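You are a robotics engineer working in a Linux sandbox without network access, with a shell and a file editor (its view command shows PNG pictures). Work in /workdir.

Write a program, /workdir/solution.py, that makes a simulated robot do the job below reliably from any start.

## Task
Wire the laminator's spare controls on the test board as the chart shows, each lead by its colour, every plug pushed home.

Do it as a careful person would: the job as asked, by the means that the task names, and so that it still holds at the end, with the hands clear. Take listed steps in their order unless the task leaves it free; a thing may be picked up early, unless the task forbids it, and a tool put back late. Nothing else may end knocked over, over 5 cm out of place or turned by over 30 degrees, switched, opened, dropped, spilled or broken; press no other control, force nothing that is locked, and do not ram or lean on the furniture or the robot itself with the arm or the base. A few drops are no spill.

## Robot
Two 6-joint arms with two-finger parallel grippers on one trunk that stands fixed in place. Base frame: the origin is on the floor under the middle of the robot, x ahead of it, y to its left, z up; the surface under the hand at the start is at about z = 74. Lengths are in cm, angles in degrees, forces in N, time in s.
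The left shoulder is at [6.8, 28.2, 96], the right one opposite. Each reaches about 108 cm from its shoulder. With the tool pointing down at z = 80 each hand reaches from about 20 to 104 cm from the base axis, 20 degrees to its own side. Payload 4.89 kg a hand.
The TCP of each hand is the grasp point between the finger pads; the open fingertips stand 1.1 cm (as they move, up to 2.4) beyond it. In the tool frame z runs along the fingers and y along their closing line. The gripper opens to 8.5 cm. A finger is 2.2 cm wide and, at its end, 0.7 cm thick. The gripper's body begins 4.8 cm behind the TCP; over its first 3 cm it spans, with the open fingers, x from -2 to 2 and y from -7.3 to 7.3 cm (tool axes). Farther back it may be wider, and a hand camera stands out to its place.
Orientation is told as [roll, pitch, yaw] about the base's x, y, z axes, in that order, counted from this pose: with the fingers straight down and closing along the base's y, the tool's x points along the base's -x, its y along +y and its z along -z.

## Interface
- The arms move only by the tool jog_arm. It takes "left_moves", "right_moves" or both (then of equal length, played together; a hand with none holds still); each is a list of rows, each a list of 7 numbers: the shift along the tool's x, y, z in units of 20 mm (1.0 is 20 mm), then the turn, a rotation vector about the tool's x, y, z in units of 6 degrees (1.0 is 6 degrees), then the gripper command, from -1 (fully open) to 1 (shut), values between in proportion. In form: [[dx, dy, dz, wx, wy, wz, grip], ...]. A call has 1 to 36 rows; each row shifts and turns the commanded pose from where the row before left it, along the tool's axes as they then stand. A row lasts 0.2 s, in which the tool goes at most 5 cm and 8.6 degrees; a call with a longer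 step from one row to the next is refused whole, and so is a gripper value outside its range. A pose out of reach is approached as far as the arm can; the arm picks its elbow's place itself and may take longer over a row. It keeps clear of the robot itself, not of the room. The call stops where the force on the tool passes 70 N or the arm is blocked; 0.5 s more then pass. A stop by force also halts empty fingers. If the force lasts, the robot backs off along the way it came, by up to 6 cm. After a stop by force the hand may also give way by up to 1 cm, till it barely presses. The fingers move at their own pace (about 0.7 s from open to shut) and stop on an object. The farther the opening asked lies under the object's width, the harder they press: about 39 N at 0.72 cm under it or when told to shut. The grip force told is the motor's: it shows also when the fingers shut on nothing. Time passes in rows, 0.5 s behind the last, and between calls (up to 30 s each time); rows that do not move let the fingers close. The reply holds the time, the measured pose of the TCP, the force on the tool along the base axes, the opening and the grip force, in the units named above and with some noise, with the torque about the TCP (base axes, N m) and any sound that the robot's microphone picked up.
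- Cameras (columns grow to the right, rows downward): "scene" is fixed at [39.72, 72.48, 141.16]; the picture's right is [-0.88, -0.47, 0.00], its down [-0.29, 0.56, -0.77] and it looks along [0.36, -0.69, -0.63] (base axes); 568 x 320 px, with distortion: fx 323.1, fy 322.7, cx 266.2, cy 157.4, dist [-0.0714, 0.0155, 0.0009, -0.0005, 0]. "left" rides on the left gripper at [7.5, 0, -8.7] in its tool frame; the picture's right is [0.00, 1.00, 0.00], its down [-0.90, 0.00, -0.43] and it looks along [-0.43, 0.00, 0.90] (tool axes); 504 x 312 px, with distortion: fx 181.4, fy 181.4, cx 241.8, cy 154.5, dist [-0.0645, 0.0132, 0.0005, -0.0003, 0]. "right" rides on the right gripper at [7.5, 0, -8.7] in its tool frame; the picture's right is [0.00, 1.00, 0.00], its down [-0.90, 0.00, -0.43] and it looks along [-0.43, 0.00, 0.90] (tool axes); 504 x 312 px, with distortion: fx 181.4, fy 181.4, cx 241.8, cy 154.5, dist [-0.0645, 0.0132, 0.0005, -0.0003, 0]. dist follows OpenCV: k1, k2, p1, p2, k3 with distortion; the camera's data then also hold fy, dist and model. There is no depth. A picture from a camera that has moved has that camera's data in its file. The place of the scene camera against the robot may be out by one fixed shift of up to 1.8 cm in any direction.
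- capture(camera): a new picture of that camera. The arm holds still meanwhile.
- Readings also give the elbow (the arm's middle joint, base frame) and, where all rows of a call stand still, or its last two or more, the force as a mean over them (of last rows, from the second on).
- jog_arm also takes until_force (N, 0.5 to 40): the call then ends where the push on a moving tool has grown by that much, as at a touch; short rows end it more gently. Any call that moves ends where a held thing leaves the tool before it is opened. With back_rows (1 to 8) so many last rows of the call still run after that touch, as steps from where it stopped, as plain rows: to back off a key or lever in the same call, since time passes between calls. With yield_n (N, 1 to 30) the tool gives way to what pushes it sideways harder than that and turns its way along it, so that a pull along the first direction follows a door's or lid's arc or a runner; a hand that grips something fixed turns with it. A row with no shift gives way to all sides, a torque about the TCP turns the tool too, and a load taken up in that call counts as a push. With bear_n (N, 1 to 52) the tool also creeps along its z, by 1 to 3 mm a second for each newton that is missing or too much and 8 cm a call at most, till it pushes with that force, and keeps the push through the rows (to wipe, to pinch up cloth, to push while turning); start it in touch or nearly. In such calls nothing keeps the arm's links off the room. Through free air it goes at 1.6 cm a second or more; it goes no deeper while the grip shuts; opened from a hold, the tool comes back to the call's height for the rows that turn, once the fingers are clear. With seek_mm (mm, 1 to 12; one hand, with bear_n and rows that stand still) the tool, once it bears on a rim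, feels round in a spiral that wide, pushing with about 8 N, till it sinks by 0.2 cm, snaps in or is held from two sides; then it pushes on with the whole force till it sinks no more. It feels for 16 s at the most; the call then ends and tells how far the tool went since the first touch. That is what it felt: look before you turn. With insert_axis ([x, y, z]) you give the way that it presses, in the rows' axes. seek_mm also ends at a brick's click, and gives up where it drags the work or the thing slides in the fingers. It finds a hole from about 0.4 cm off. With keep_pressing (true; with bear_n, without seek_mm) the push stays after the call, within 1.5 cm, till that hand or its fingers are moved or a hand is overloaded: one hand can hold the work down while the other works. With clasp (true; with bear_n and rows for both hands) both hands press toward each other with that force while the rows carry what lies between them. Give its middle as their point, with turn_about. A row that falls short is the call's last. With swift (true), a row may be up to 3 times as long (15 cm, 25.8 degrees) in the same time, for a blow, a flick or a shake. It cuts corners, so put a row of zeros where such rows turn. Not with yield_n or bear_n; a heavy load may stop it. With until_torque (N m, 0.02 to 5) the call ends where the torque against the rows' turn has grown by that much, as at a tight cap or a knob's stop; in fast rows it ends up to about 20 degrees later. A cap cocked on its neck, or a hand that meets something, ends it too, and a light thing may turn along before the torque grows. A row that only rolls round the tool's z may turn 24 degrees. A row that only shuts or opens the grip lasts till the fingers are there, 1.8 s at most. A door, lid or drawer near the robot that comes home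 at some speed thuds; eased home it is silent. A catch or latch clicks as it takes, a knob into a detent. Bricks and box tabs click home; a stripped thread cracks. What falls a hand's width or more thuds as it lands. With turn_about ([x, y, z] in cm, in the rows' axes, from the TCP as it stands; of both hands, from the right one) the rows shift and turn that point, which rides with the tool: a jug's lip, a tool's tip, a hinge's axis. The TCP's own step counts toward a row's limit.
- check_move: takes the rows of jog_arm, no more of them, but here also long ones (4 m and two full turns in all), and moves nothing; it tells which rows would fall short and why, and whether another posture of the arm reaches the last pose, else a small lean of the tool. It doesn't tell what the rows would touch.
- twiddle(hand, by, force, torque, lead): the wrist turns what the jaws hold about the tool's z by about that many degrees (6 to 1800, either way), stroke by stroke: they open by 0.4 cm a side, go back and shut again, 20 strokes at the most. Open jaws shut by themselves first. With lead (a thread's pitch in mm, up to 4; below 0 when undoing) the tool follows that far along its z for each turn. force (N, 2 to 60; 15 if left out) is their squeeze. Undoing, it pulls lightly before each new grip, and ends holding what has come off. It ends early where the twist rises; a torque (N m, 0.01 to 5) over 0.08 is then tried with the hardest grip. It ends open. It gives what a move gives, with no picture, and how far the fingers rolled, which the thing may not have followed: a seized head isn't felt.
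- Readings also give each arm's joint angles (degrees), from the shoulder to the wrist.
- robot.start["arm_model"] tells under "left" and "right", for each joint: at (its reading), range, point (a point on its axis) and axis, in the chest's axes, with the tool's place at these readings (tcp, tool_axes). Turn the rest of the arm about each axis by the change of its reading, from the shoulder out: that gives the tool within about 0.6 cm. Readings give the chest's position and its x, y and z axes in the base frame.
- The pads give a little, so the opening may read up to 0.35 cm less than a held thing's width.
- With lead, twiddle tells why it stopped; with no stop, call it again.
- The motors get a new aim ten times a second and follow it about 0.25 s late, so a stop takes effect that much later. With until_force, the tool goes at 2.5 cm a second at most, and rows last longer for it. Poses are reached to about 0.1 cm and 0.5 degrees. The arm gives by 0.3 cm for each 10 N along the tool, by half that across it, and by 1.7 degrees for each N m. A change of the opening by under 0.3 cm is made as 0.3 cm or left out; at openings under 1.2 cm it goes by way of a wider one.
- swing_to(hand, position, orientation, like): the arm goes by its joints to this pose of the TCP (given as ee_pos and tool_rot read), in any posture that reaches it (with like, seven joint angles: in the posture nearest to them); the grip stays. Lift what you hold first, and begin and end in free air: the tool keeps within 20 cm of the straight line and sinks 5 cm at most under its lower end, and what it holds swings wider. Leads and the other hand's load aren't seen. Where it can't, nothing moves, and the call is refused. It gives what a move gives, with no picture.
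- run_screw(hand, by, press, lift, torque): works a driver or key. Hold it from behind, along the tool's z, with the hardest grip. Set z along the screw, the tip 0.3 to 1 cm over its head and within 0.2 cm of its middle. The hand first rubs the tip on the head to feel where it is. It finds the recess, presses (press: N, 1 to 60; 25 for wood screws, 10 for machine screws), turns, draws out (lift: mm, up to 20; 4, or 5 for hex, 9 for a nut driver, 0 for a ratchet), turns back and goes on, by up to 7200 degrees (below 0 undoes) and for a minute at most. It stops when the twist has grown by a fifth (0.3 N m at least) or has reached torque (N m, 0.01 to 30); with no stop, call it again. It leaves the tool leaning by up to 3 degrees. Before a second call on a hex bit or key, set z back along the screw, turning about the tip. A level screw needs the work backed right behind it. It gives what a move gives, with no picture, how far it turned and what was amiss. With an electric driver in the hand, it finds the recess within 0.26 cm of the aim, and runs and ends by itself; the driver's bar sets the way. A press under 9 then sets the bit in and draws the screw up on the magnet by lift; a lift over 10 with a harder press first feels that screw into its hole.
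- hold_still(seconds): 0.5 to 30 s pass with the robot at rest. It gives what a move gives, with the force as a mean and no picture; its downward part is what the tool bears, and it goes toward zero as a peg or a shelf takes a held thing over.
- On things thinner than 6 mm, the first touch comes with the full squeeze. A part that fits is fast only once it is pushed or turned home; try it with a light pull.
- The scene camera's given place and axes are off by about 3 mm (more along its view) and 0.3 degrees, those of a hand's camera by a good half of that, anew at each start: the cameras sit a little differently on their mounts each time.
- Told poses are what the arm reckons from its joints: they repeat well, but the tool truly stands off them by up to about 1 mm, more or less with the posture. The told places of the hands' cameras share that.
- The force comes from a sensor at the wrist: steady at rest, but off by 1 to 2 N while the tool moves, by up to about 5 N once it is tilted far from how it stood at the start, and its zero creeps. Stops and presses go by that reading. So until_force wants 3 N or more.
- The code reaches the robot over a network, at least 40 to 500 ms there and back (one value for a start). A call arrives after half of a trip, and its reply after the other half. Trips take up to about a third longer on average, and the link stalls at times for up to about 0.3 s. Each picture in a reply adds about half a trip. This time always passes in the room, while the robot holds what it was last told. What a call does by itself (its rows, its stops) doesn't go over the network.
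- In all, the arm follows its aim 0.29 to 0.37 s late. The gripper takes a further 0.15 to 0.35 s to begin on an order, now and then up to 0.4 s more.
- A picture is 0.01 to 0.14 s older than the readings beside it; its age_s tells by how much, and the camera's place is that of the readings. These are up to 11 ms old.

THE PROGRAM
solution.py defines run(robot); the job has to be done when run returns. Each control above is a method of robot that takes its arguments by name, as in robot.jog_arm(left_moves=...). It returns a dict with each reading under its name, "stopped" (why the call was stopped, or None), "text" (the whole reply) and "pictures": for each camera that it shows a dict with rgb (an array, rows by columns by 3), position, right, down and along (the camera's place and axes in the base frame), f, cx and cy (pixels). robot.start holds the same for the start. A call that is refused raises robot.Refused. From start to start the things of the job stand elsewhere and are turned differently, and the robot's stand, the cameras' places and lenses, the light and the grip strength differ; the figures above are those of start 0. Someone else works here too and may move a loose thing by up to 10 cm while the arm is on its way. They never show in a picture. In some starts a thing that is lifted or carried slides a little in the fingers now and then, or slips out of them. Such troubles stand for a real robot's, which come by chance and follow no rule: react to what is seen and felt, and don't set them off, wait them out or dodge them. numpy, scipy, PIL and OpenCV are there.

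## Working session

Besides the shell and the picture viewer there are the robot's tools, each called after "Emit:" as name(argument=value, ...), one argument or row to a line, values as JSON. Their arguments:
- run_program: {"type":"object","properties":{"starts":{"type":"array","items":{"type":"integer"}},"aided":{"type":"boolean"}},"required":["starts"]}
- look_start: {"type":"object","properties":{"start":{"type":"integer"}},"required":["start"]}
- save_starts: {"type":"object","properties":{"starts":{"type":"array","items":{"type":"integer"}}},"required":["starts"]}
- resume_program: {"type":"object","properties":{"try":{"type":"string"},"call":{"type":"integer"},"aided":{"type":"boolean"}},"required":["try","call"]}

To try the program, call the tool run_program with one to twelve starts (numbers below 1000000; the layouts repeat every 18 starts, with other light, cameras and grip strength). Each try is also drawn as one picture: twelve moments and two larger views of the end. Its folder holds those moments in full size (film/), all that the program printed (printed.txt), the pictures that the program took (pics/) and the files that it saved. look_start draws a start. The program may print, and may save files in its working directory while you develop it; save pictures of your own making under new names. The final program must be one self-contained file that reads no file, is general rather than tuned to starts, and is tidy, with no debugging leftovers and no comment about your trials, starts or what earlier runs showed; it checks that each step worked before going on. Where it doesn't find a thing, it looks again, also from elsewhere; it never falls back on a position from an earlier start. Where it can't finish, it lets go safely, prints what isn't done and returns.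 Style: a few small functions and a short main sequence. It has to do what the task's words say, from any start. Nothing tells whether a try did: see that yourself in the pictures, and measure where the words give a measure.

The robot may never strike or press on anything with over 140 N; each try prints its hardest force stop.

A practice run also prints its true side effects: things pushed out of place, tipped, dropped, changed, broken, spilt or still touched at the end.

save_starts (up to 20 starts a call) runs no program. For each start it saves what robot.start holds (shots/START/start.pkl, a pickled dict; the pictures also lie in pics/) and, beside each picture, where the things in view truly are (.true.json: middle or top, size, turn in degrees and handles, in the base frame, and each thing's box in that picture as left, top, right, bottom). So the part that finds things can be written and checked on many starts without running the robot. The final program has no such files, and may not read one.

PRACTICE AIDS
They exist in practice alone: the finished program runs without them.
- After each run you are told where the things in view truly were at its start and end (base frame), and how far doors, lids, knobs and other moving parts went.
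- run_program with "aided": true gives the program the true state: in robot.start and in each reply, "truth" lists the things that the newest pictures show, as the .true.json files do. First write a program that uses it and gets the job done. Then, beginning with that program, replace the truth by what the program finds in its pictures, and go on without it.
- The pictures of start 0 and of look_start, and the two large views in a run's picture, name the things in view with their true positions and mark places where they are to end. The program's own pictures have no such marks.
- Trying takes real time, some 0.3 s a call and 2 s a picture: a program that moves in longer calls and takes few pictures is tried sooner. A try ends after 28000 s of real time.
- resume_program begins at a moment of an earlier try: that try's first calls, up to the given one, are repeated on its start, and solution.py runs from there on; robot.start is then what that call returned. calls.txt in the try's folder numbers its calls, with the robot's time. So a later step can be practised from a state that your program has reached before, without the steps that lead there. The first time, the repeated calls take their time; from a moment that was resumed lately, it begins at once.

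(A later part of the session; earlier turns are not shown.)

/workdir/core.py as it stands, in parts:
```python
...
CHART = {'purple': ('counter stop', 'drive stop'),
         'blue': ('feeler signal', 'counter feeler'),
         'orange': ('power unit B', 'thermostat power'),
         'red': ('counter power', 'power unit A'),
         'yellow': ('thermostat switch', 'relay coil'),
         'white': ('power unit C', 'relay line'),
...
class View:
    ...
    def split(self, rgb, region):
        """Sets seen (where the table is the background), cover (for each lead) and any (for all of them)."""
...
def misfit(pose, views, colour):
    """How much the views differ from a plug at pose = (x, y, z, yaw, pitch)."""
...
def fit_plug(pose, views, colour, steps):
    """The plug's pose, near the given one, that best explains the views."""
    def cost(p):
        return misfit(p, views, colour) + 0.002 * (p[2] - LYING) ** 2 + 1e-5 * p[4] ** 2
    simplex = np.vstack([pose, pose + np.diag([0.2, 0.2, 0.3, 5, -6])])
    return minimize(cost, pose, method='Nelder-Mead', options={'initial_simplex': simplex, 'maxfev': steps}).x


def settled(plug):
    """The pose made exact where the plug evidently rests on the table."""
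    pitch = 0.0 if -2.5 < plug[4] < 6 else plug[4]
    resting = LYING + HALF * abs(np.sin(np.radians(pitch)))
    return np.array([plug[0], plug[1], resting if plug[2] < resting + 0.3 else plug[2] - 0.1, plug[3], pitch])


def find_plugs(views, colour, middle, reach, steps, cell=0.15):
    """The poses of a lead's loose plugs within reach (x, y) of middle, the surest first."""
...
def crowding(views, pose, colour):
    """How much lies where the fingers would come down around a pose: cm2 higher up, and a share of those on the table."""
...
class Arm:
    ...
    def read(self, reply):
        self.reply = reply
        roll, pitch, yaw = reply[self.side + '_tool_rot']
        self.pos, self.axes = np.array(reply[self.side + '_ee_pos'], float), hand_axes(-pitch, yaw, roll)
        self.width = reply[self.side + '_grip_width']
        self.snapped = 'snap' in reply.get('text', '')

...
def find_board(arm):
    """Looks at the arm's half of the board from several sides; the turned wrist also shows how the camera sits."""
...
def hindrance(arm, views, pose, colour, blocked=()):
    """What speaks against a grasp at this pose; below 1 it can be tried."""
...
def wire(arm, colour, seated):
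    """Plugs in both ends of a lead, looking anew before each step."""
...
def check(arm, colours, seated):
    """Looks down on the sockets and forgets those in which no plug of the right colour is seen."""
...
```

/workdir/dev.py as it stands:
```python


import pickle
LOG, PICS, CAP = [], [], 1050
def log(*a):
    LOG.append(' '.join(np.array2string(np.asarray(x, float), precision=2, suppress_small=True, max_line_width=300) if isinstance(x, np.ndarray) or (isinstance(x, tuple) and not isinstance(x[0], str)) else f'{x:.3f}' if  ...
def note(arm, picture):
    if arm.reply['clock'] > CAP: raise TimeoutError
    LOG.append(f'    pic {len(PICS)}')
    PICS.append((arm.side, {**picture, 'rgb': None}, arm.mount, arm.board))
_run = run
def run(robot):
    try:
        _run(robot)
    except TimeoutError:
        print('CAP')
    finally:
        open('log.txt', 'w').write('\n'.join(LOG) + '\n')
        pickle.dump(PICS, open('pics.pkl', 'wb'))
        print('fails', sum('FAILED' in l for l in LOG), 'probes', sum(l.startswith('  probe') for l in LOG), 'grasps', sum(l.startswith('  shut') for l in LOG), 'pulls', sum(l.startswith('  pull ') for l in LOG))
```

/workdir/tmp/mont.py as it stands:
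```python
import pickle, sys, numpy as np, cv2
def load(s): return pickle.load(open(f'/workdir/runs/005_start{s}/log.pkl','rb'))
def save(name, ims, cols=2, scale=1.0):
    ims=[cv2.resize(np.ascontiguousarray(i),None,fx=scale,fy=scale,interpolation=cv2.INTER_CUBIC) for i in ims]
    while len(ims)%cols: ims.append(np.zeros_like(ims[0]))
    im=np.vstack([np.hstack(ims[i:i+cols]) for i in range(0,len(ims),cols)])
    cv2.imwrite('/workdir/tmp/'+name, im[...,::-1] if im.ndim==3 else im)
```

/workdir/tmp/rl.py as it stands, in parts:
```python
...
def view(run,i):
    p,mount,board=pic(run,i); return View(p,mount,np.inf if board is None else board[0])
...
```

```bash
cd /workdir && ls && wc -l core.py dev.py && cat core.py
```

```text
base.py
cam.py
core.py
dev.py
pics
runs
see.py
shots
solution.py
start0
tmp
  549 core.py
   20 dev.py
  569 total
"""Wires the laminator's test board as its chart shows.

Lengths are in cm, angles in degrees, forces in N, all in the base frame.
"""
import cv2
import numpy as np
from scipy.ndimage import map_coordinates
from scipy.optimize import least_squares, minimize
from scipy.spatial.transform import Rotation

# The chart: the two sockets that each lead joins.
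CHART = {'purple': ('counter stop', 'drive stop'),
         'blue': ('feeler signal', 'counter feeler'),
         'orange': ('power unit B', 'thermostat power'),
         'red': ('counter power', 'power unit A'),
         'yellow': ('thermostat switch', 'relay coil'),
         'white': ('power unit C', 'relay line'),
         'black': ('relay load', 'heater power'),
         'green': ('thermostat probe', 'heater probe')}
# The board's modules and their sockets, from left to right.
MODULES = {'feeler': ['signal'], 'counter': ['feeler', 'stop', 'power'], 'drive': ['stop'],
           'power unit': ['A', 'B', 'C'], 'thermostat': ['power', 'switch', 'probe'],
           'relay': ['line', 'coil', 'load'], 'heater': ['probe', 'power']}
ROW = [(number, f'{module} {name}') for number, module in enumerate(MODULES) for name in MODULES[module]]
# How far each socket lies to the left of the board's middle.
SOCKETS = {name: 40.8 - 4.8 * index - 1.6 * number for index, (number, name) in enumerate(ROW)}
# The length of each lead's pins.
PINS = {colour: 1.4 if colour in ('blue', 'purple', 'yellow', 'green') else 0.9 for colour in CHART}
# Hue, its tolerance and the saturation of the coloured leads, relative to the table's colour.
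HUES = {'blue': (104, 12, 0.34), 'purple': (80, 13, 0.24), 'red': (-20, 25, 0.19),
        'orange': (-61, 16, 0.20), 'yellow': (-93, 17, 0.20), 'green': (177, 30, 0.18)}

TABLE = 74.0
SOCKET_Z = TABLE + 4.0
RADIUS, HALF = 0.7, 1.3     # a plug's body: its radius and half its length
LYING = TABLE + RADIUS      # the height of a lying plug's axis
TILT = 12.0                 # the hand leans back by this much, to stay clear of the modules
OPEN = 2.3                  # the opening around a plug
WALL = 43.2                 # the arm nears the wall once its wrist is this far right of the board's middle
UP = np.array([0.0, 0.0, 1.0])


def ramp(value, zero, one):
    return np.clip((value - zero) / (one - zero), 0, 1)


def heading(yaw, pitch=0.0):
    yaw, pitch = np.radians([yaw, pitch])
    return np.array([np.cos(yaw) * np.cos(pitch), np.sin(yaw) * np.cos(pitch), np.sin(pitch)])


def hand_axes(tilt=0.0, yaw=0.0, roll=0.0):
    """The tool's axes, as columns, with the fingers tilted from straight down toward the heading yaw."""
    return Rotation.from_euler('xyz', [roll, -tilt, yaw], degrees=True).as_matrix() @ np.diag([-1.0, 1.0, -1.0])


def socket_at(board, name):
    """The middle of a socket on the board = (x, y, yaw)."""
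    return np.array([board[0], board[1], SOCKET_Z]) + SOCKETS[name] * heading(board[2] + 90)


def mounted(picture, mount):
    """The camera's place and axes (as rows), corrected by how it sits on its mount (shift, turn)."""
    axes = np.array([picture['right'], picture['down'], picture['along']], float)
    return picture['position'] + mount[:3] @ axes, Rotation.from_rotvec(mount[3:], degrees=True).as_matrix() @ axes


# ---------------------------------------------------------------- seeing

class View:
    """A hand camera's picture, split into how much of each pixel each lead covers."""

    def __init__(self, picture, mount, face):
        self.picture = picture
        self.eye, self.axes = mounted(picture, mount)
        self.lens = np.array([[picture['f'], 0, picture['cx']], [0, picture['fy'], picture['cy']], [0, 0, 1]])
        rgb = np.float32(picture['rgb']) + 1
        self.grey = rgb.mean(2)
        row, col = np.float32(np.indices(self.grey.shape))
        past_fingers = row < picture['cy'] + 10 + 0.75 * np.maximum(0, abs(col - picture['cx']) - 37)
        self.unhidden = np.float32(past_fingers)
        flat = cv2.undistortPoints(np.dstack([col, row]).reshape(-1, 1, 2), self.lens, np.array(picture['dist'], float))
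        rays = np.dstack([flat.reshape(*row.shape, 2), np.ones_like(row)]) @ self.axes
        ground_x = self.eye[0] + rays[..., 0] * (TABLE - self.eye[2]) / np.minimum(rays[..., 2], -1e-3)
        self.split(rgb, past_fingers & (ground_x < face - 0.3))

    def split(self, rgb, region):
        """Sets seen (where the table is the background), cover (for each lead) and any (for all of them)."""
        wood = region & (rgb[..., 0] > 1.25 * rgb[..., 2])
        ratio = rgb / np.median(rgb[wood if wood.any() else ~wood], axis=0)
        r, g, b = np.moveaxis(ratio / ratio.sum(2, keepdims=True), 2, 0)
        tint, light = (r - g) / 2 ** 0.5 + 1j * (2 * b - r - g) / 6 ** 0.5, ratio.mean(2)
        bare = cv2.erode(np.float32(wood & (abs(tint) < 0.04) & (light > 0.55) & (light < 1.5)), np.ones((3, 3)))
        self.seen = np.zeros_like(bare)
        if bare.any():
            self.seen = cv2.fillConvexPoly(self.seen, cv2.convexHull(cv2.findNonZero(bare)), 1) * region
        shade = (cv2.GaussianBlur(bare * light, (0, 0), 12) + 1e-3) / (cv2.GaussianBlur(bare, (0, 0), 12) + 1e-3)
        light, warmth = light / shade, (ratio[..., 0] - 0.63 * ratio[..., 2]) / 0.37 / shade
        cover = {}
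        for colour, (hue, spread, full) in HUES.items():
            off = abs(np.angle(tint * np.exp(-1j * np.radians(hue)), deg=True))
            cover[colour] = ramp(abs(tint), 0.2 * full, 0.8 * full) * ramp(off, spread + 3, spread - 3)
        cover['blue'] *= ramp(abs(tint), 0.12, 0.17)
        fringe = cv2.dilate(np.max(list(cover.values()), axis=0), np.ones((3, 3)))
        colourless = ramp(abs(tint - (-0.03 + 0.08j)), 0.11, 0.07) * (1 - fringe)
        cover['white'] = colourless * ramp(light, 1.1, 1.5)
        cover['black'] = colourless * ramp(light, 1.0, 0.85) * ramp(warmth, 0.55, 0.15)
        self.cover = {colour: np.float32(cover[colour] * self.seen) for colour in cover}
        self.any = np.max(list(self.cover.values()), axis=0)

    def sample(self, points, *layers):
        """Each layer's values where the points appear in the picture."""
        x, y, z = np.moveaxis((points - self.eye) @ self.axes.T, -1, 0)
        x, y = np.clip([x, y] / np.maximum(z, 0.1), -2, 2)
        k1, k2, p1, p2, k3 = self.picture['dist']
        r2 = x * x + y * y
        gain = 1 + r2 * (k1 + r2 * (k2 + r2 * k3))
        col = self.lens[0, 2] + self.lens[0, 0] * (x * gain + 2 * p1 * x * y + p2 * (r2 + 2 * x * x))
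        row = self.lens[1, 2] + self.lens[1, 1] * (y * gain + 2 * p2 * x * y + p1 * (r2 + 2 * y * y))
        return [map_coordinates(layer, [row, col], order=1) for layer in layers]

    def evidence(self, points, colour):
        """A lead's cover at the points, and how much that counts: another lead may hide it."""
        cover, anything, seen = self.sample(points, self.cover[colour], self.any, self.seen)
        return cover, seen * (1 - 0.8 * (anything - cover))


def ring_match(view, middle, yaw, reach, cell):
    """How much the places of an upright plane within reach (up, sideways) of middle look like a socket."""
    size = round(0.95 / cell)
    rows, cols = (round(extent / cell) + size for extent in reach)
    up, left = np.mgrid[-rows:rows + 1, -cols:cols + 1] * cell
    points = middle + left[..., None] * heading(yaw + 90) + up[..., None] * UP
    grey, unhidden = view.sample(points, view.grey, view.unhidden)
    ring = np.float32(ramp(np.hypot(*np.mgrid[-size:size + 1, -size:size + 1]) * cell, 0.45, 0.8))
    inner = np.s_[size:-size, size:-size]
    return cv2.matchTemplate(grey, ring, cv2.TM_CCOEFF_NORMED) * cv2.erode(unhidden, np.ones_like(ring))[inner], points[inner]


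def search_board(views):
    """The board's rough pose: where its row of sockets meets the most rings."""
    def rings(view, x):
        match = ring_match(view, np.array([x, 0, SOCKET_Z]), 0, (0.3, 60), 0.15)[0]
        return cv2.dilate(ramp(match, 0.5, 0.9), np.ones((1, 3))).max(0)
    xs = np.arange(78, 98, 0.25)
    votes = np.array([sum(rings(view, x) for view in views) for x in xs])
    x, y, yaw = np.meshgrid(xs, np.arange(-15, 15, 0.15), np.radians(np.arange(-10, 10.1, 0.5)))
    score = sum(map_coordinates(votes, [(x - left * np.sin(yaw) - xs[0]) / 0.25, (y + left * np.cos(yaw) + 60) / 0.15], order=1)
                for left in SOCKETS.values())
    best = score.argmax()
    return np.array([x.flat[best], y.flat[best], np.degrees(yaw.flat[best])])


def fit_board(views):
    """The board's pose and the camera's mount that explain the rings seen, or None where too few agree."""
    board, sightings = search_board(views), []
    for view in views:
        for name in SOCKETS:
            match, points = ring_match(view, socket_at(board, name), board[2], (1.1, 1.1), 0.03)
            sight = points.reshape(-1, 3)[match.argmax()] - view.eye
            if match.max() > 0.8 and np.linalg.norm(sight) < 40:
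                sightings.append((view.picture, name, view.axes @ sight / np.linalg.norm(sight)))

    def misses(p):
        cameras = [mounted(picture, p[3:]) for picture, _, _ in sightings]
        return np.array([np.cross(socket_at(p, name) - eye, sight @ axes) for (eye, axes), (_, name, sight) in zip(cameras, sightings)])
    if len(sightings) < 10:
        return None
    p = least_squares(lambda p: np.r_[misses(p).ravel(), p[3:] * [0.3, 0.3, 0.1, 0.3, 0.3, 0.3]],
                      np.r_[board, np.zeros(6)], loss='cauchy', f_scale=0.1).x
    log('board', p, len(sightings), np.median(np.linalg.norm(misses(p), axis=1)))
    return (p[:3], p[3:]) if np.mean(np.linalg.norm(misses(p), axis=1) < 0.2) > 0.75 else None


def outline(along, across, slant=0.0):
    """The silhouette of a plug's body and sleeve; slant rounds the ends as an oblique view does."""
    bulge = slant * np.sqrt(np.maximum(0, RADIUS ** 2 - across ** 2))
    body = np.maximum(abs(across) - RADIUS, (abs(along) - HALF - bulge) / np.hypot(1, slant))
    sleeve = np.maximum(abs(across) - np.interp(along, [-2.6, -2.4, -HALF], [0.2, 0.3, 0.4]), along)
    return ramp(np.minimum(body, sleeve), 0.1, -0.1)


def misfit(pose, views, colour):
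    """How much the views differ from a plug at pose = (x, y, z, yaw, pitch)."""
    along, across = np.mgrid[-30:25, -11:12] * 0.1
    axis, error, total = heading(*pose[3:]), 20.0, 20.0
    for view in views:
        sight = (pose[:3] - view.eye) / np.linalg.norm(pose[:3] - view.eye)
        side = np.cross(axis, sight)
        sine = np.linalg.norm(side)
        cover, weight = view.evidence(pose[:3] + along[..., None] * axis + across[..., None] * side / sine, colour)
        error += (weight * (cover - outline(along, across, abs(axis @ sight) / sine)) ** 2).sum()
        total += weight.sum()
    return error / total


def fit_plug(pose, views, colour, steps):
    """The plug's pose, near the given one, that best explains the views."""
    def cost(p):
        return misfit(p, views, colour) + 0.002 * (p[2] - LYING) ** 2 + 1e-5 * p[4] ** 2
    simplex = np.vstack([pose, pose + np.diag([0.2, 0.2, 0.3, 5, -6])])
    return minimize(cost, pose, method='Nelder-Mead', options={'initial_simplex': simplex, 'maxfev': steps}).x


def settled(plug):
    """The pose made exact where the plug evidently rests on the table."""
    pitch = 0.0 if -2.5 < plug[4] < 6 else plug[4]
    resting = LYING + HALF * abs(np.sin(np.radians(pitch)))
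    return np.array([plug[0], plug[1], resting if plug[2] < resting + 0.3 else plug[2] - 0.1, plug[3], pitch])


def find_plugs(views, colour, middle, reach, steps, cell=0.15):
    """The poses of a lead's loose plugs within reach (x, y) of middle, the surest first."""
    x, y = np.meshgrid(*[np.arange(m - r, m + r, cell) for m, r in zip(middle, reach)])
    covers, weights = np.swapaxes([v.evidence(np.dstack([x, y, np.full_like(x, LYING)]), colour) for v in views], 0, 1)
    plan = np.float32((covers * weights).sum(0) / (weights.sum(0) + 0.05))
    dy, dx = np.mgrid[-24:25, -24:25] * cell
    yaws, scores, plugs = np.arange(-180, 180, 10), [], []
    for cos, sin, _ in map(heading, yaws):
        along, across = dx * cos + dy * sin, dy * cos - dx * sin
        kernel = np.float32((2 * outline(along, across) - 1) * (abs(across) < 1.15) * (abs(along + 0.4) < 3))
        scores.append(cv2.filter2D(plan, -1, kernel / kernel[kernel > 0].sum(), borderType=cv2.BORDER_CONSTANT))
    score, turn = np.max(scores, axis=0), np.argmax(scores, axis=0)
    for at in (score.argmax() for _ in range(4) if score.max() > 0.3):
        pose = fit_plug(np.array([x.flat[at], y.flat[at], LYING, yaws[turn.flat[at]], 0]), views, colour, steps)
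        score[np.hypot(x - x.flat[at], y - y.flat[at]) < 1.3] = 0
        log('  cand', colour, pose, misfit(pose, views, colour))
        if misfit(pose, views, colour) < 0.125 and pose[2] < SOCKET_Z - 1 and all(np.linalg.norm((pose - other)[:3]) > 1.2 for other in plugs):
            plugs.append(pose)
    return sorted(plugs, key=lambda pose: misfit(pose, views, colour))


def occupied(views, points, colours):
    """How surely a lead of one of these colours is at each point: all views that see the point must show it."""
    samples = np.array([view.sample(points, view.seen, *[view.cover[colour] for colour in colours]) for view in views])
    seen, covers = samples[:, :1], samples[:, 1:]
    return ramp((covers + 1 - seen).min(0).max(0), 0.3, 0.7) * (seen.sum((0, 1)) > 1.5)


def crowding(views, pose, colour):
    """How much lies where the fingers would come down around a pose: cm2 higher up, and a share of those on the table."""
    along, across, up = np.mgrid[-17:15:2, -21:22, -5:42:2] * 0.1
    points = (pose[:3] + (along - 0.15 * up)[..., None] * heading(pose[3])
              + across[..., None] * heading(pose[3] + 90) + up[..., None] * UP)
    there = np.maximum(occupied(views, points, [other for other in CHART if other != colour]),
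                       occupied(views, points, [colour]) * (abs(across) > 1.1))
    return 0.02 * there[..., 4:].max(2).sum() + 0.005 * there[..., 0].sum()


def trace_cord(views, plug, colour):
    """Poses 1 cm apart from the plug along its cord, as far as that lies on the table; each heads toward the plug."""
    poses = [np.r_[plug[:2] - back * heading(plug[3])[:2], LYING, plug[3], 0] for back in range(4)]
    turns, reach = np.arange(-36, 37, 3), np.arange(0.5, 2.6, 0.25)
    for _ in range(18):
        ways = np.array([heading(poses[-1][3] + turn) for turn in turns])
        points = poses[-1][:3] - 0.4 * UP - ways[:, None] * reach[:, None]
        covers, weights = np.swapaxes([view.evidence(points, colour) for view in views], 0, 1)
        score = (covers * weights).sum((0, 2)) / (weights.sum((0, 2)) + 1) - 0.003 * abs(turns)
        if score.max() < 0.25:
            break
        poses.append(poses[-1] + np.r_[-ways[score.argmax()], turns[score.argmax()], 0])
    return poses


# ---------------------------------------------------------------- moving

class Arm:
    """One arm with its camera, and the board as this arm sees it."""

    def __init__(self, robot, side):
        self.robot, self.side, self.outward = robot, side, 1 if side == 'left' else -1
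        self.grip = 1 - 2 * OPEN / 8.5
        self.board, self.mount = None, np.zeros(6)
        self.read(robot.start)

    def read(self, reply):
        self.reply = reply
        roll, pitch, yaw = reply[self.side + '_tool_rot']
        self.pos, self.axes = np.array(reply[self.side + '_ee_pos'], float), hand_axes(-pitch, yaw, roll)
        self.width = reply[self.side + '_grip_width']
        self.snapped = 'snap' in reply.get('text', '')

    def jog(self, rows, **options):
        reply = self.robot.jog_arm(**{self.side + '_moves': [[*map(float, row), self.grip] for row in rows]}, **options)
        self.read(reply)
        if reply['stopped']:
            log('    stop', reply['stopped'], self.pos, self.width)
        return not reply['stopped']

    def move(self, pos, axes=None, step=4.0, **options):
        """Goes straight to a pose, step cm a row; False if something stopped the hand."""
        shift = pos - self.pos
        turn = Rotation.from_matrix(self.axes.T @ (self.axes if axes is None else axes)).as_rotvec(degrees=True)
        count = int(np.clip(np.ceil(max(np.linalg.norm(shift) / step, np.linalg.norm(turn) / 7)), 1, 36))
        on_the_way = [self.axes @ Rotation.from_rotvec(turn * row / count, degrees=True).as_matrix() for row in range(count)]
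        return self.jog([[*(shift @ now / count / 2), *(turn / count / 6)] for now in on_the_way], **options)

    def fingers(self, width):
        self.grip = 1 - 2 * width / 8.5
        self.jog([np.zeros(6)])

    def holds_plug(self):
        return 1.2 < self.width < 1.55

    def past_wall(self, pos, axes):
        """How much too near the wall this pose would bring the arm."""
        return 0.0 if self.board is None else max(0.0, self.board[1] - WALL - (pos[1] - 24.2 * axes[1, 2]))

    def look(self, pos, axes):
        self.move(np.add(pos, [0, self.past_wall(pos, axes), 0]), axes)
        picture = self.robot.capture(camera=self.side)['pictures'][self.side]
        note(self, picture)
        return View(picture, self.mount, np.inf if self.board is None else self.board[0])

    def park(self):
        self.move(np.array([self.pos[0], self.pos[1], max(self.pos[2], TABLE + 20)]))
        self.move(np.array([60, 36 * self.outward, TABLE + 30]), hand_axes())


def find_board(arm):
    """Looks at the arm's half of the board from several sides; the turned wrist also shows how the camera sits."""
    views = []
    for back in (0, 4, -3):
        for x, y, z, tilt, yaw in ((80, 30, 16, 25, -35), (82, 20, 17, 0, 0), (80, 14, 16, 30, 0), (80, -4, 16, 25, 35)):
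            views.append(arm.look([x - back, (y - back) * arm.outward, TABLE + z], hand_axes(tilt, yaw * arm.outward)))
        found = fit_board(views)
        if found:
            arm.board, arm.mount = found
            return True
    return False


def survey(arm, y, back=0.0):
    """Three views of the table in front of the board, around y."""
    y, side = max(y, arm.board[1] - WALL + 10), 1 if arm.pos[1] > y else -1
    return [arm.look([arm.board[0] - x - back, y + side * dy, TABLE + 17.5 + back / 2], hand_axes())
            for x, dy in ((11, 10), (6, 0), (11, -10))]


def look_closely(arm, pose):
    """Three views of a plug or cord from above, with the hand turned as for the grasp."""
    ahead, left, axes = heading(pose[3]), heading(pose[3] + 90), hand_axes(TILT, pose[3])
    above = np.array([pose[0], pose[1], TABLE + 11.5])
    spots = [above + forth * ahead + aside * left for forth, aside in ((-1, 6.5), (-1, -6.5), (2.5, 0))]
    return [arm.look([min(x, arm.board[0] - 3.5), y, z], axes) for x, y, z in spots]


def hindrance(arm, views, pose, colour, blocked=()):
    """What speaks against a grasp at this pose; below 1 it can be tried."""
    yaw = (pose[3] + 180) % 360 - 180
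    gripper_x = pose[0] + 6.0 * abs(heading(yaw)[1]) + 0.5
    out_of_reach = gripper_x > arm.board[0] or abs(yaw) > 135 or arm.past_wall(pose, hand_axes(TILT, yaw)) > 0
    tried = sum(np.linalg.norm((pose - other)[:2]) < 1 for other in blocked)
    return crowding(views, pose, colour) + 9 * out_of_reach + tried + 0.001 * abs(yaw)


def descend(arm, target, axes):
    """Brings the open fingers down to the target; False where they meet something well above it."""
    arm.move(np.array([*(target - 1.5 * axes[:, 2] / -axes[2, 2])[:2], TABLE + 10]), axes)
    arm.move(target - 1.5 * axes[:, 2], axes, step=0.5, until_force=4) and arm.move(target, axes, step=0.25, until_force=4)
    log('  down', arm.pos - target)
    return np.linalg.norm(arm.pos - target) < 0.4


def let_go(arm):
    arm.fingers(OPEN)
    arm.move(arm.pos - 4.5 * arm.axes[:, 2], step=1.5)
    arm.move(np.array([arm.pos[0], arm.pos[1], TABLE + 13]))


def grasp(arm, plug):
    """Takes the plug by its body; gives the body's middle and the plug's pitch in the hand, or None."""
    axes = hand_axes(np.clip(TILT + plug[4], 0, 30), plug[3])
    if descend(arm, plug[:3] - 0.35 * heading(*plug[3:]) - 2.05 * axes[:, 2], axes):
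        arm.fingers(0)
        log('  shut', arm.width)
        if arm.holds_plug():
            return (plug[:3] - arm.pos) @ arm.axes * [1, 0, 1], np.clip(TILT + plug[4], 0, 30) - plug[4]
    log('  FAILED grasp')
    let_go(arm)


def carry(arm, pos, axes):
    """Backs the pin out from under any cord, lifts the plug over the other leads and takes it above pos."""
    back = arm.axes[:, 0] * [1, 1, 0]
    return (arm.move(arm.pos + 0.5 * UP + 1.8 * back, step=0.5, until_force=6)
            and arm.move(np.array([*arm.pos[:2], TABLE + 9]), step=0.5, until_force=6)
            and arm.move(np.array([*pos[:2], TABLE + 9]), axes, step=1, until_force=6) and arm.holds_plug())


def insert(arm, touching, axes, pin):
    """Feels for the socket around where the pin should touch it and pushes the plug home; True once it snaps in."""
    inward, left, face = heading(arm.board[2]), heading(arm.board[2] + 90), -0.08
    probes = [(0, 0), (0, 1), (0, -1), (0, 0), (0, 2), (0, -2), (1, 0.5), (-1, 0.5), (1, -0.5), (-1, -0.5), (0, 3), (0, -3)]
    if not arm.move(touching - 0.9 * inward, axes, step=0.5, until_force=8):
        return False
    for aside, up in probes:
        aim = touching + 0.28 * (aside * left + up * UP)
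        arm.move(aim + (face - 0.4) * inward, axes)
        arm.move(aim + pin * inward, axes, step=0.2, until_force=10)
        log('  probe', aside, up, arm.pos - touching, arm.snapped)
        depth = (arm.pos - touching) @ inward
        face = min(face, depth)
        for force in (28, 40):
            if depth > face + 0.2 and not arm.snapped and arm.holds_plug():
                arm.move(arm.pos + 2.2 * inward, axes, step=0.12, until_force=force)
                log('  push', force, arm.pos - touching, arm.snapped, arm.width)
        if arm.snapped:
            return True
        slid = (arm.pos - touching) @ inward > pin or not arm.holds_plug()
        arm.move(arm.pos - ((arm.pos - aim) @ inward - face + 0.6) * inward, step=1)
        if slid:
            break
    return False


def put_down(arm, views, colour, held):
    """Lays the held plug on the freest place nearby."""
    if arm.holds_plug():
        places = [np.array([arm.board[0] - x, arm.pos[1] + dy, LYING, 0, 0]) for x in (8, 11, 14, 17) for dy in range(-6, 7, 2)]
        place = min(places, key=lambda pose: hindrance(arm, views, pose, colour) + 0.03 * np.linalg.norm(pose[:3] - arm.pos))
        axes = hand_axes(TILT)
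        target = place[:3] - axes @ held
        arm.move(arm.pos + [-1.5, 0, 2], step=0.5, until_force=6)
        arm.move(target + 4 * UP, axes, step=1, until_force=6)
        arm.move(np.array([*arm.pos[:2], target[2]]), step=0.5, until_force=4)
    let_go(arm)


def plan_pull(arm, views, plugs, colour, blocked):
    """Where to pinch a cord and how to shift it, so that its plug comes to lie free; None if nowhere."""
    options = []
    for plug in plugs:
        cord = trace_cord(views, plug, colour)
        costs = [hindrance(arm, views, pose, colour, blocked) for pose in cord]
        log('  cord', np.array(costs), cord[-1])
        for pinch in range(5, len(cord) - 1):
            there = occupied(views, cord[pinch][:3] - np.outer([0.5, 0.3, 0.1], UP), [colour]).max()
            shifts = [(-pull * heading(cord[pinch][3]), cord[pull], costs[pull]) for pull in range(2, min(len(cord), 14))]
            if pinch <= 6:
                for aside in (-5, -3, 3, 5):
                    shift = aside * heading(plug[3] + 90)
                    shifts.append((shift, plug + np.r_[shift, 0, 0], 0.3 + hindrance(arm, views, plug + np.r_[shift, 0, 0], colour, blocked)))
            for shift, end, cost in shifts:
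                passed = max(costs[pinch:pinch + 1 + int(np.linalg.norm(shift))])
                edge = max(0, arm.board[0] - 20 - end[0])
                wall = arm.past_wall(cord[pinch][:3] + shift, hand_axes())
                options.append((costs[pinch] * 1.5 + 0.3 * min(passed, 3) + 2 * (1 - there) + cost + edge + 9 * (wall > 0) + 0.02 * np.linalg.norm(shift) + 0.01 * pinch,
                                cord[pinch], shift, end))
    if options:
        best = min(options, key=lambda option: option[0])
        log('  pull', *best)
        if best[0] < 9:
            return best[1:3]


def pull_cord(arm, pinch, shift):
    """Pinches a cord that lies on the table and draws it along."""
    target = np.array([pinch[0], pinch[1], TABLE + 2.5])
    if descend(arm, target, hand_axes(0, pinch[3])):
        arm.fingers(0.1)
        log('  pinch', arm.width, np.array(arm.reply[arm.side + '_force']))
        if 0.15 < arm.width < 0.6:
            arm.move(target + 1.5 * UP, step=0.5, until_force=4)
            arm.move(target + 1.5 * UP + shift, step=0.5, until_force=4)
            log('  pulled', arm.pos - target, arm.width)
            arm.move(arm.pos - 0.8 * UP, step=0.5, until_force=4)
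    let_go(arm)


def plug_in(arm, views, plug, colour, socket):
    """Takes a lying plug and pushes it into a socket; False, with the hand empty, where that fails."""
    grip = grasp(arm, plug)
    if grip is None:
        return False
    held, tilt = grip
    axes, inward = hand_axes(tilt, arm.board[2]), heading(arm.board[2])
    touching = socket_at(arm.board, socket) - (HALF + PINS[colour]) * inward - axes @ held
    if carry(arm, touching - 1.5 * inward, axes) and insert(arm, touching, axes, PINS[colour]):
        let_go(arm)
        return True
    log('  FAILED', socket)
    put_down(arm, views, colour, held)
    return False


def wire(arm, colour, seated):
    """Plugs in both ends of a lead, looking anew before each step."""
    sockets = {socket: socket_at(arm.board, socket) for socket in CHART[colour]}
    y, lost, blocked = np.mean(list(sockets.values()), axis=0)[1], 0, []
    for _ in range(8):
        free = [socket for socket in sockets if socket not in seated]
        if not free:
            return
        log(colour, free, arm.reply['clock'])
        views = survey(arm, y, back=8 * (lost % 2))
        plugs = find_plugs(views, colour, (arm.board[0] - 16, y), (16, 40), 80)[:len(free)]
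        if not plugs:
            lost += 1
            continue
        y = np.mean([plug[1] for plug in plugs])
        toward = np.sign(np.mean([sockets[socket][1] for socket in free]) - y)
        costs = [hindrance(arm, views, plug, colour, blocked) for plug in plugs]
        log('  crowd', np.array(costs))
        best = np.argmin([cost - 0.04 * toward * (plug[1] - y) for cost, plug in zip(costs, plugs)])
        plug, other = plugs[best], plugs[best - 1]
        if costs[best] < 1.5:
            close = look_closely(arm, plug)
            again = find_plugs(close, colour, plug, (1, 1), 250)
            if not again:
                blocked.append(plug)
                continue
            plug = settled(again[0])
            log('  plug', again[0], hindrance(arm, close, plug, colour, blocked))
            socket = max(free, key=lambda socket: abs(sockets[socket][1] - other[1]))
            if hindrance(arm, close, plug, colour, blocked) < 1 and plug_in(arm, views, plug, colour, socket):
                seated.add(socket)
            else:
                blocked += [plug, plug]
        else:
            plan = plan_pull(arm, views, plugs, colour, blocked)
            if plan:
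                pull_cord(arm, *plan)


def check(arm, colours, seated):
    """Looks down on the sockets and forgets those in which no plug of the right colour is seen."""
    for colour in colours:
        for socket in seated.intersection(CHART[colour]):
            place = socket_at(arm.board, socket)
            view = arm.look(place + [1, 0, 14], hand_axes())
            pose = np.r_[place - HALF * heading(arm.board[2]), arm.board[2], 0]
            log('check', socket, misfit(pose, [view], colour))


def run(robot):
    arms, seated = [Arm(robot, 'left'), Arm(robot, 'right')], set()
    for arm in arms:
        arm.park()
    for arm in arms:
        colours = [colour for colour, ends in CHART.items() if sum(SOCKETS[end] for end in ends) * arm.outward > 0]
        if find_board(arm):
            for colour in colours:
                wire(arm, colour, seated)
            check(arm, colours, seated)
        arm.park()
    for colour, ends in CHART.items():
        for end in set(ends) - seated:
            print(f'Not done: no {colour} plug in {end}.')
```

```bash
cd /workdir && cat dev.py && cat tmp/brief.py && cat tmp/rl.py && cat tmp/t7.py && ls runs
```

```text
import pickle
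LOG, PICS, CAP = [], [], 1050
def log(*a):
    LOG.append(' '.join(np.array2string(np.asarray(x, float), precision=2, suppress_small=True, max_line_width=300) if isinstance(x, np.ndarray) or (isinstance(x, tuple) and not isinstance(x[0], str)) else f'{x:.3f}' if isinstance(x, (float, np.floating)) else str(x) for x in a))
def note(arm, picture):
    if arm.reply['clock'] > CAP: raise TimeoutError
    LOG.append(f'    pic {len(PICS)}')
    PICS.append((arm.side, {**picture, 'rgb': None}, arm.mount, arm.board))
_run = run
def run(robot):
    try:
        _run(robot)
    except TimeoutError:
        print('CAP')
    finally:
        open('log.txt', 'w').write('\n'.join(LOG) + '\n')
        pickle.dump(PICS, open('pics.pkl', 'wb'))
        print('fails', sum('FAILED' in l for l in LOG), 'probes', sum(l.startswith('  probe') for l in LOG), 'grasps', sum(l.startswith('  shut') for l in LOG), 'pulls', sum(l.startswith('  pull ') for l in LOG))
import sys,re
for run in sys.argv[1:]:
    print('=====',run)
    line='';probes=[];pic=0
    def flush():
        global line,probes
        if probes: line+=' P%d '%len(probes)+(' '.join(probes) if len(probes)<4 else probes[0]+' .. '+probes[-1]); probes=[]
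    for l in open(f'/workdir/runs/{run}/log.txt'):
        l=re.sub(r'\s+',' ',l.rstrip('\n')[:400]) if l.startswith(' ') else l.rstrip('\n')
        l=l.replace('[ ','[').replace(' ]',']')
        if l.startswith(' pic'): pic=int(l.split()[1]); continue
        if l.startswith((' cand','check','board',' down',' landing')): continue
        if l.startswith(' stop'):
            if 'changed by as much' not in l: flush(); line+=' STOP<'+l.split('): ')[1][:38]+l[l.rindex('['):]+'>'
            elif not probes: line+=' s'
            continue
        if l.startswith(' probe'): probes.append(l[7:].replace(' False','').replace('0.300','.3').replace('0.580','.6')); continue
        if l.startswith(' push'):
            flush(); line+=' push'+l.split()[1]+':'+l.split('[')[1].split()[0]+('!' if 'True' in l else ''); continue
        flush()
        if not l.startswith(' '):
            print(line); line=l.split()[0]+str(l.count("'")//2)+' t'+l.split()[-1].split('.')[0]+f' #{pic+1}'
        elif l.startswith(' shut'): line+=' dz'+l.split(']')[0].split()[-1]+' w'+l.split()[-1][:4]
        elif l.startswith(' crowd'): continue
        else: line+=l.replace('FAILED','FAIL')
    flush(); print(line)
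import sys,time,glob,pickle; sys.path.insert(0,'/workdir')
import numpy as np, cv2, core
from mont import save
core.log=lambda *a:None
from core import *
np.set_printoptions(precision=2,suppress=True,linewidth=200)
_c={}
def pics(run):
    if run not in _c:
        P=pickle.load(open(f'/workdir/runs/{run}/pics.pkl','rb'))
        F=[f for f in sorted(glob.glob(f'/workdir/runs/{run}/pics/*.png'),key=lambda f:int(f.split('/')[-1].split('_')[0])) if '/000_' not in f]
        _c[run]=(P,F)
    return _c[run]
def pic(run,i):
    P,F=pics(run); side,p,mount,board=P[i]
    return {**p,'rgb':cv2.imread(F[i])[...,::-1].copy()},mount,board
def view(run,i):
    p,mount,board=pic(run,i); return View(p,mount,np.inf if board is None else board[0])
def img(run,i,label=True):
    im=np.ascontiguousarray(pic(run,i)[0]['rgb'][::-1,::-1])
    if label: cv2.putText(im,f'{run[4:]} #{i}',(3,12),0,0.4,(255,255,0))
    return im
PAL=dict(blue=(40,90,255),purple=(170,40,230),red=(255,30,30),orange=(255,140,0),yellow=(255,255,0),green=(0,220,0),white=(255,255,255),black=(0,255,255))
def paint(v):
    im=v.seen[...,None]*np.array([45,45,45.])
    for c in PAL: im=im+v.cover[c][...,None]*np.array(PAL[c])
    return np.clip(im,0,255).astype(np.uint8)[::-1,::-1]
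from rl import *
import re
for run in ('007_start0','007_start12','007_start2','007_start5'):
    L=open(f'/workdir/runs/{run}/log.txt').read().split('\n'); seen=set()
    for k,l in enumerate(L):
        if l.startswith('    pic'): i=int(l.split()[1])
        if l and l[0]!=' ': c=l.split()[0]
        if l.startswith('  plug'):
            p=np.array([float(x) for x in l.split('[')[1].split(']')[0].split()])
            key=(c,round(p[0]/2),round(p[1]/2))
            if key in seen: continue
            seen.add(key)
            V=[view(run,j) for j in (i-2,i-1,i)]; S=[view(run,j) for j in (i-5,i-4,i-3)]
            t=time.time(); q=find_plugs(V,c,p,(1,1),250)
            nxt=[x for x in L[k+1:k+9] if x.startswith('  shut')][0]
            if q: print(run[9:],i,c,q[0][2:],round(misfit(q[0],V,c),3),'crowd %.2f %.2f'%(crowding(S,p,c),crowding(V,q[0],c)),nxt.split(']')[0].split()[-1],nxt[-5:-1])
            else: print(run[9:],i,c,'none')
print(time.time()-t)
002_start0
003_start0
004_start0
004_start18
004_start36
005_start0
005_start1
005_start10
005_start12
005_start14
005_start15
005_start2
005_start5
005_start9
006_start0
006_start18
007_start0
007_start1
007_start10
007_start12
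007_start2
007_start5
```

View /workdir/start0/pics/000_scene.png

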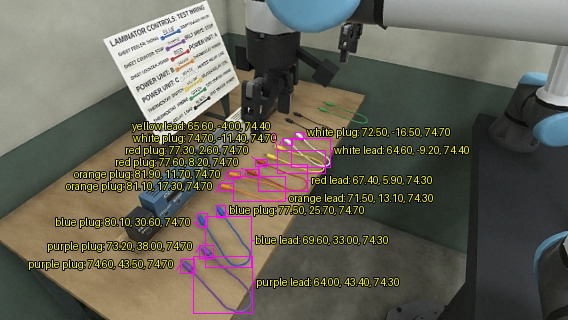

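```bash
cd /workdir && ls runs/007_start0 runs/007_start0/film && cat tmp/mont.py && ls shots | head -30 && cat runs/007_start0/printed.txt
```

```text
runs/007_start0:
calls.txt
film
film.png
log.txt
pics
pics.pkl
printed.txt
solution.py

runs/007_start0/film:
00_0s.png
01_63s.png
02_120s.png
03_203s.png
04_316s.png
05_481s.png
06_659s.png
07_855s.png
08_1055s.png
09_1302s.png
10_1609s.png
11_1893s.png
import pickle, sys, numpy as np, cv2
def load(s): return pickle.load(open(f'/workdir/runs/005_start{s}/log.pkl','rb'))
def save(name, ims, cols=2, scale=1.0):
    ims=[cv2.resize(np.ascontiguousarray(i),None,fx=scale,fy=scale,interpolation=cv2.INTER_CUBIC) for i in ims]
    while len(ims)%cols: ims.append(np.zeros_like(ims[0]))
    im=np.vstack([np.hstack(ims[i:i+cols]) for i in range(0,len(ims),cols)])
    cv2.imwrite('/workdir/tmp/'+name, im[...,::-1] if im.ndim==3 else im)
0
1
10
11
12
13
14
15
16
17
2
3
4
5
6
7
8
9
Not done: no orange plug in power unit B.
Not done: no white plug in power unit C.
Not done: no white plug in relay line.
Not done: no green plug in heater probe.
Not done: no green plug in thermostat probe.
fails 13 probes 89 grasps 43
```

```bash
cd /workdir && python - <<'E'
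import re
s=open('core.py').read()
s=s.replace("""            again = find_plugs(close, colour, plug, (1, 1), 250)
            if not again:
                blocked.append(plug)
                continue
            plug = settled(again[0])
            log('  plug', again[0], hindrance(arm, close, plug, colour, blocked))
""","""            again = refit(plug, close, colour)
            if again is None:
                blocked.append(plug)
                continue
            plug = settled(again)
            log('  plug', again, misfit(again, close, colour), hindrance(arm, close, plug, colour, blocked))
""")
s=s.replace("""def occupied(views""","""def refit(plug, views, colour):
    \"\"\"The plug's pose from closer views, tried both ways round; None if they do not show it.\"\"\"
    poses = [fit_plug(plug * [1, 1, 1, 1, way] + [0, 0, 0, 90 - 90 * way, 0], views, colour, steps) for way, steps in ((1, 250), (-1, 80))]
    pose = min(poses, key=lambda pose: misfit(pose, views, colour))
    return pose if misfit(pose, views, colour) < 0.125 else None


def occupied(views""")
open('core.py','w').write(s)
E
cat > tmp/t8.py <<'E'
from rl import *
import re
for run in ('007_start0','007_start12','007_start2','007_start5','007_start1','007_start10'):
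    L=open(f'/workdir/runs/{run}/log.txt').read().split('\n'); seen=set(); out=[]
    for k,l in enumerate(L):
        if l.startswith('    pic'): i=int(l.split()[1])
        if l and l[0]!=' ': c=l.split()[0]
        if l.startswith('  plug'):
            p=np.array([float(x) for x in l.split('[')[1].split(']')[0].split()])
            key=(c,round(p[0]/2),round(p[1]/2))
            if key in seen: continue
            seen.add(key)
            V=[view(run,j) for j in (i-2,i-1,i)]
            q=refit(p,V,c)
            if q is None: out.append(f'{i}{c[:3]} none')
            else: out.append(f'{i}{c[:3]} z{q[2]-74:.2f} p{q[4]:.0f} m{misfit(q,V,c)*100:.0f} c{crowding(V,q,c):.1f}'+(' FLIP' if abs(q[3]-p[3])>90 else ''))
    print(run, ' | '.join(out))
E
cd tmp && time python t8.py
```

```text
007_start0 9pur z0.82 p2 m1 c0.0 | 15pur z0.91 p-4 m1 c0.0 | 21blu z0.75 p1 m1 c2.4 | 27blu z0.78 p1 m1 c0.0 | 33ora z0.90 p3 m2 c0.0 | 39ora z0.77 p1 m2 c0.6 | 45ora z0.91 p1 m2 c1.0 | 81red z0.78 p1 m1 c0.0 | 87red z1.20 p-17 m1 c0.9 | 93red z0.75 p2 m1 c0.0 | 99red z0.79 p2 m7 c1.6 | 105red z0.79 p-5 m4 c1.0 | 111red z0.88 p-2 m2 c1.8 | 128yel z0.74 p1 m2 c0.0 | 134yel z0.81 p0 m3 c0.2 | 140yel z0.87 p1 m3 c0.0 | 158yel z0.80 p1 m3 c0.0 | 170whi z0.94 p3 m6 c4.3 | 218bla z0.52 p-3 m3 c0.0 | 224bla z0.62 p-2 m3 c0.0 | 230gre z0.76 p1 m2 c0.5 | 236gre z0.73 p0 m1 c0.0
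007_start12 9pur z0.92 p1 m2 c0.0 | 15pur z0.94 p-4 m1 c0.0 | 21blu z0.84 p3 m1 c2.4 | 33blu z0.86 p1 m1 c0.9 | 39blu z0.77 p-1 m1 c0.0 | 45ora z0.79 p4 m3 c0.0 | 51ora z0.81 p2 m2 c0.5 | 57ora z1.09 p-6 m4 c1.0 | 63ora z0.84 p-4 m3 c1.1 | 69ora z1.04 p-7 m2 c0.2 | 75ora z1.00 p-3 m3 c0.5 | 81ora z1.12 p-7 m2 c0.3 | 87ora z1.11 p-7 m3 c0.5 | 93red z0.77 p1 m1 c0.0 | 99red z0.79 p2 m1 c0.0 | 115yel z0.76 p3 m2 c0.0 | 121yel z0.86 p-3 m2 c0.2 | 133whi z0.84 p-3 m2 c0.3 | 139whi z0.82 p1 m2 c0.0 | 145whi z0.95 p-2 m1 c0.0 | 157bla z0.58 p-2 m2 c0.0 | 163bla z0.61 p-4 m3 c0.0 | 169gre z0.81 p2 m1 c0.0 | 175gre z0.74 p0 m1 c0.0
007_start2 9pur z0.82 p2 m1 c0.0 | 15pur z0.96 p-6 m2 c1.1 | 27blu z0.78 p2 m1 c0.6 | 33blu z0.75 p2 m1 c1.5 | 39blu z0.77 p2 m1 c0.0 | 45blu z0.94 p10 m4 c5.8 | 57blu z0.90 p3 m2 c3.3 | 75ora z0.81 p3 m2 c0.0 | 81ora z0.76 p2 m4 c0.6 | 93ora z1.05 p-3 m5 c2.5 | 117ora z0.78 p5 m3 c0.0 | 123red z0.75 p0 m2 c0.0 | 129red z0.76 p1 m1 c0.0 | 135red z0.79 p2 m1 c0.0 | 180yel z0.82 p3 m3 c0.0 | 186yel z0.88 p7 m5 c0.0 | 192whi z0.86 p-1 m2 c0.1 | 198whi z0.92 p1 m4 c0.3 | 204bla z0.66 p-3 m3 c0.0 | 210bla z0.61 p-5 m4 c0.0 | 216bla z0.72 p-11 m5 c0.0 | 222bla z0.63 p-6 m6 c0.0 | 228gre z0.74 p2 m4 c1.2 | 240gre z0.84 p-1 m4 c0.2
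007_start5 9pur z0.76 p1 m1 c0.0 | 15pur z0.84 p1 m1 c0.7 | 21blu z0.79 p1 m1 c0.0 | 27blu z0.83 p1 m1 c2.6 | 33blu z0.77 p1 m1 c0.0 | 39blu z0.75 p1 m1 c0.0 | 45ora z0.82 p3 m1 c0.0 | 51ora z1.07 p-9 m2 c0.0 | 57ora z0.80 p2 m2 c0.0 | 63ora z0.83 p2 m2 c0.1 | 69ora z0.93 p2 m2 c1.4 | 93red z0.74 p1 m1 c0.0 | 99red z0.80 p1 m1 c0.0 | 116yel z0.70 p3 m2 c0.0 | 122yel z0.77 p2 m2 c0.0 | 128whi z0.86 p0 m2 c0.0 | 134whi z0.89 p-1 m2 c0.2 | 140bla z0.83 p4 m6 c3.4 | 188gre z0.77 p1 m1 c0.0 | 194gre z0.82 p1 m1 c0.0
007_start1 9pur z0.75 p1 m1 c0.0 | 15pur z0.83 p1 m1 c0.5 | 21blu z0.85 p1 m1 c0.0 | 27blu z0.79 p0 m1 c0.0 | 33ora z0.92 p3 m2 c0.0 | 39ora z0.80 p3 m3 c0.7 | 45red z0.73 p2 m1 c0.0 | 51red z0.76 p1 m1 c0.0 | 69yel z0.91 p7 m3 c0.0 | 75yel z0.91 p4 m5 c0.5 | 81whi z0.82 p-1 m1 c0.0 | 87whi z0.97 p-3 m5 c0.1 | 111whi z1.43 p-31 m3 c0.4 | 123bla z0.53 p-6 m5 c0.0 | 129bla z0.49 p-6 m6 c0.0 | 135gre z0.77 p1 m4 c0.3 | 141gre z0.62 p1 m3 c0.4 | 147gre z0.79 p1 m1 c0.0
007_start10 9pur z0.73 p1 m1 c0.0 | 15pur z0.78 p-3 m1 c0.0 | 21blu z0.73 p1 m1 c0.0 | 27blu z0.76 p1 m1 c0.0 | 33ora z0.73 p3 m2 c0.0 | 39ora z0.84 p-3 m1 c1.1 | 45red z0.78 p2 m1 c0.0 | 51red z0.72 p1 m1 c0.0 | 69yel z0.74 p3 m2 c0.0 | 75yel z0.80 p-1 m2 c0.0 | 81whi z0.82 p-1 m2 c0.0 | 87whi z0.84 p-1 m1 c0.0 | 93bla z0.63 p-2 m3 c1.0 | 99bla z0.70 p2 m6 c1.5 | 141gre z0.78 p1 m1 c0.0 | 147gre z0.74 p1 m1 c0.0
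real	1m1.140s
user	0m59.957s
sys	0m0.329s
```

```bash
cd /workdir && python - <<'E'
s=open('core.py').read()
s=s.replace("""            log('check', socket, misfit(pose, [view], colour))
""","""            log('check', socket, misfit(pose, [view], colour))
            if misfit(pose, [view], colour) > 0.2:
                seated.discard(socket)
""")
s=s.replace("""        if find_board(arm):
            for colour in colours:
                wire(arm, colour, seated)
            check(arm, colours, seated)
""","""        for _ in range(2 if find_board(arm) else 0):
            if any(end not in seated for colour in colours for end in CHART[colour]):
                for colour in colours:
                    wire(arm, colour, seated)
                check(arm, colours, seated)
""")
s=s.replace("for _ in range(8):\n        free","for _ in range(6):\n        free")
open('core.py','w').write(s)
d=open('dev.py').read().replace('1050','1150')
open('dev.py','w').write(d)
E
cat core.py dev.py > solution.py; python -c "import solution"
```

```text
(no output)
```

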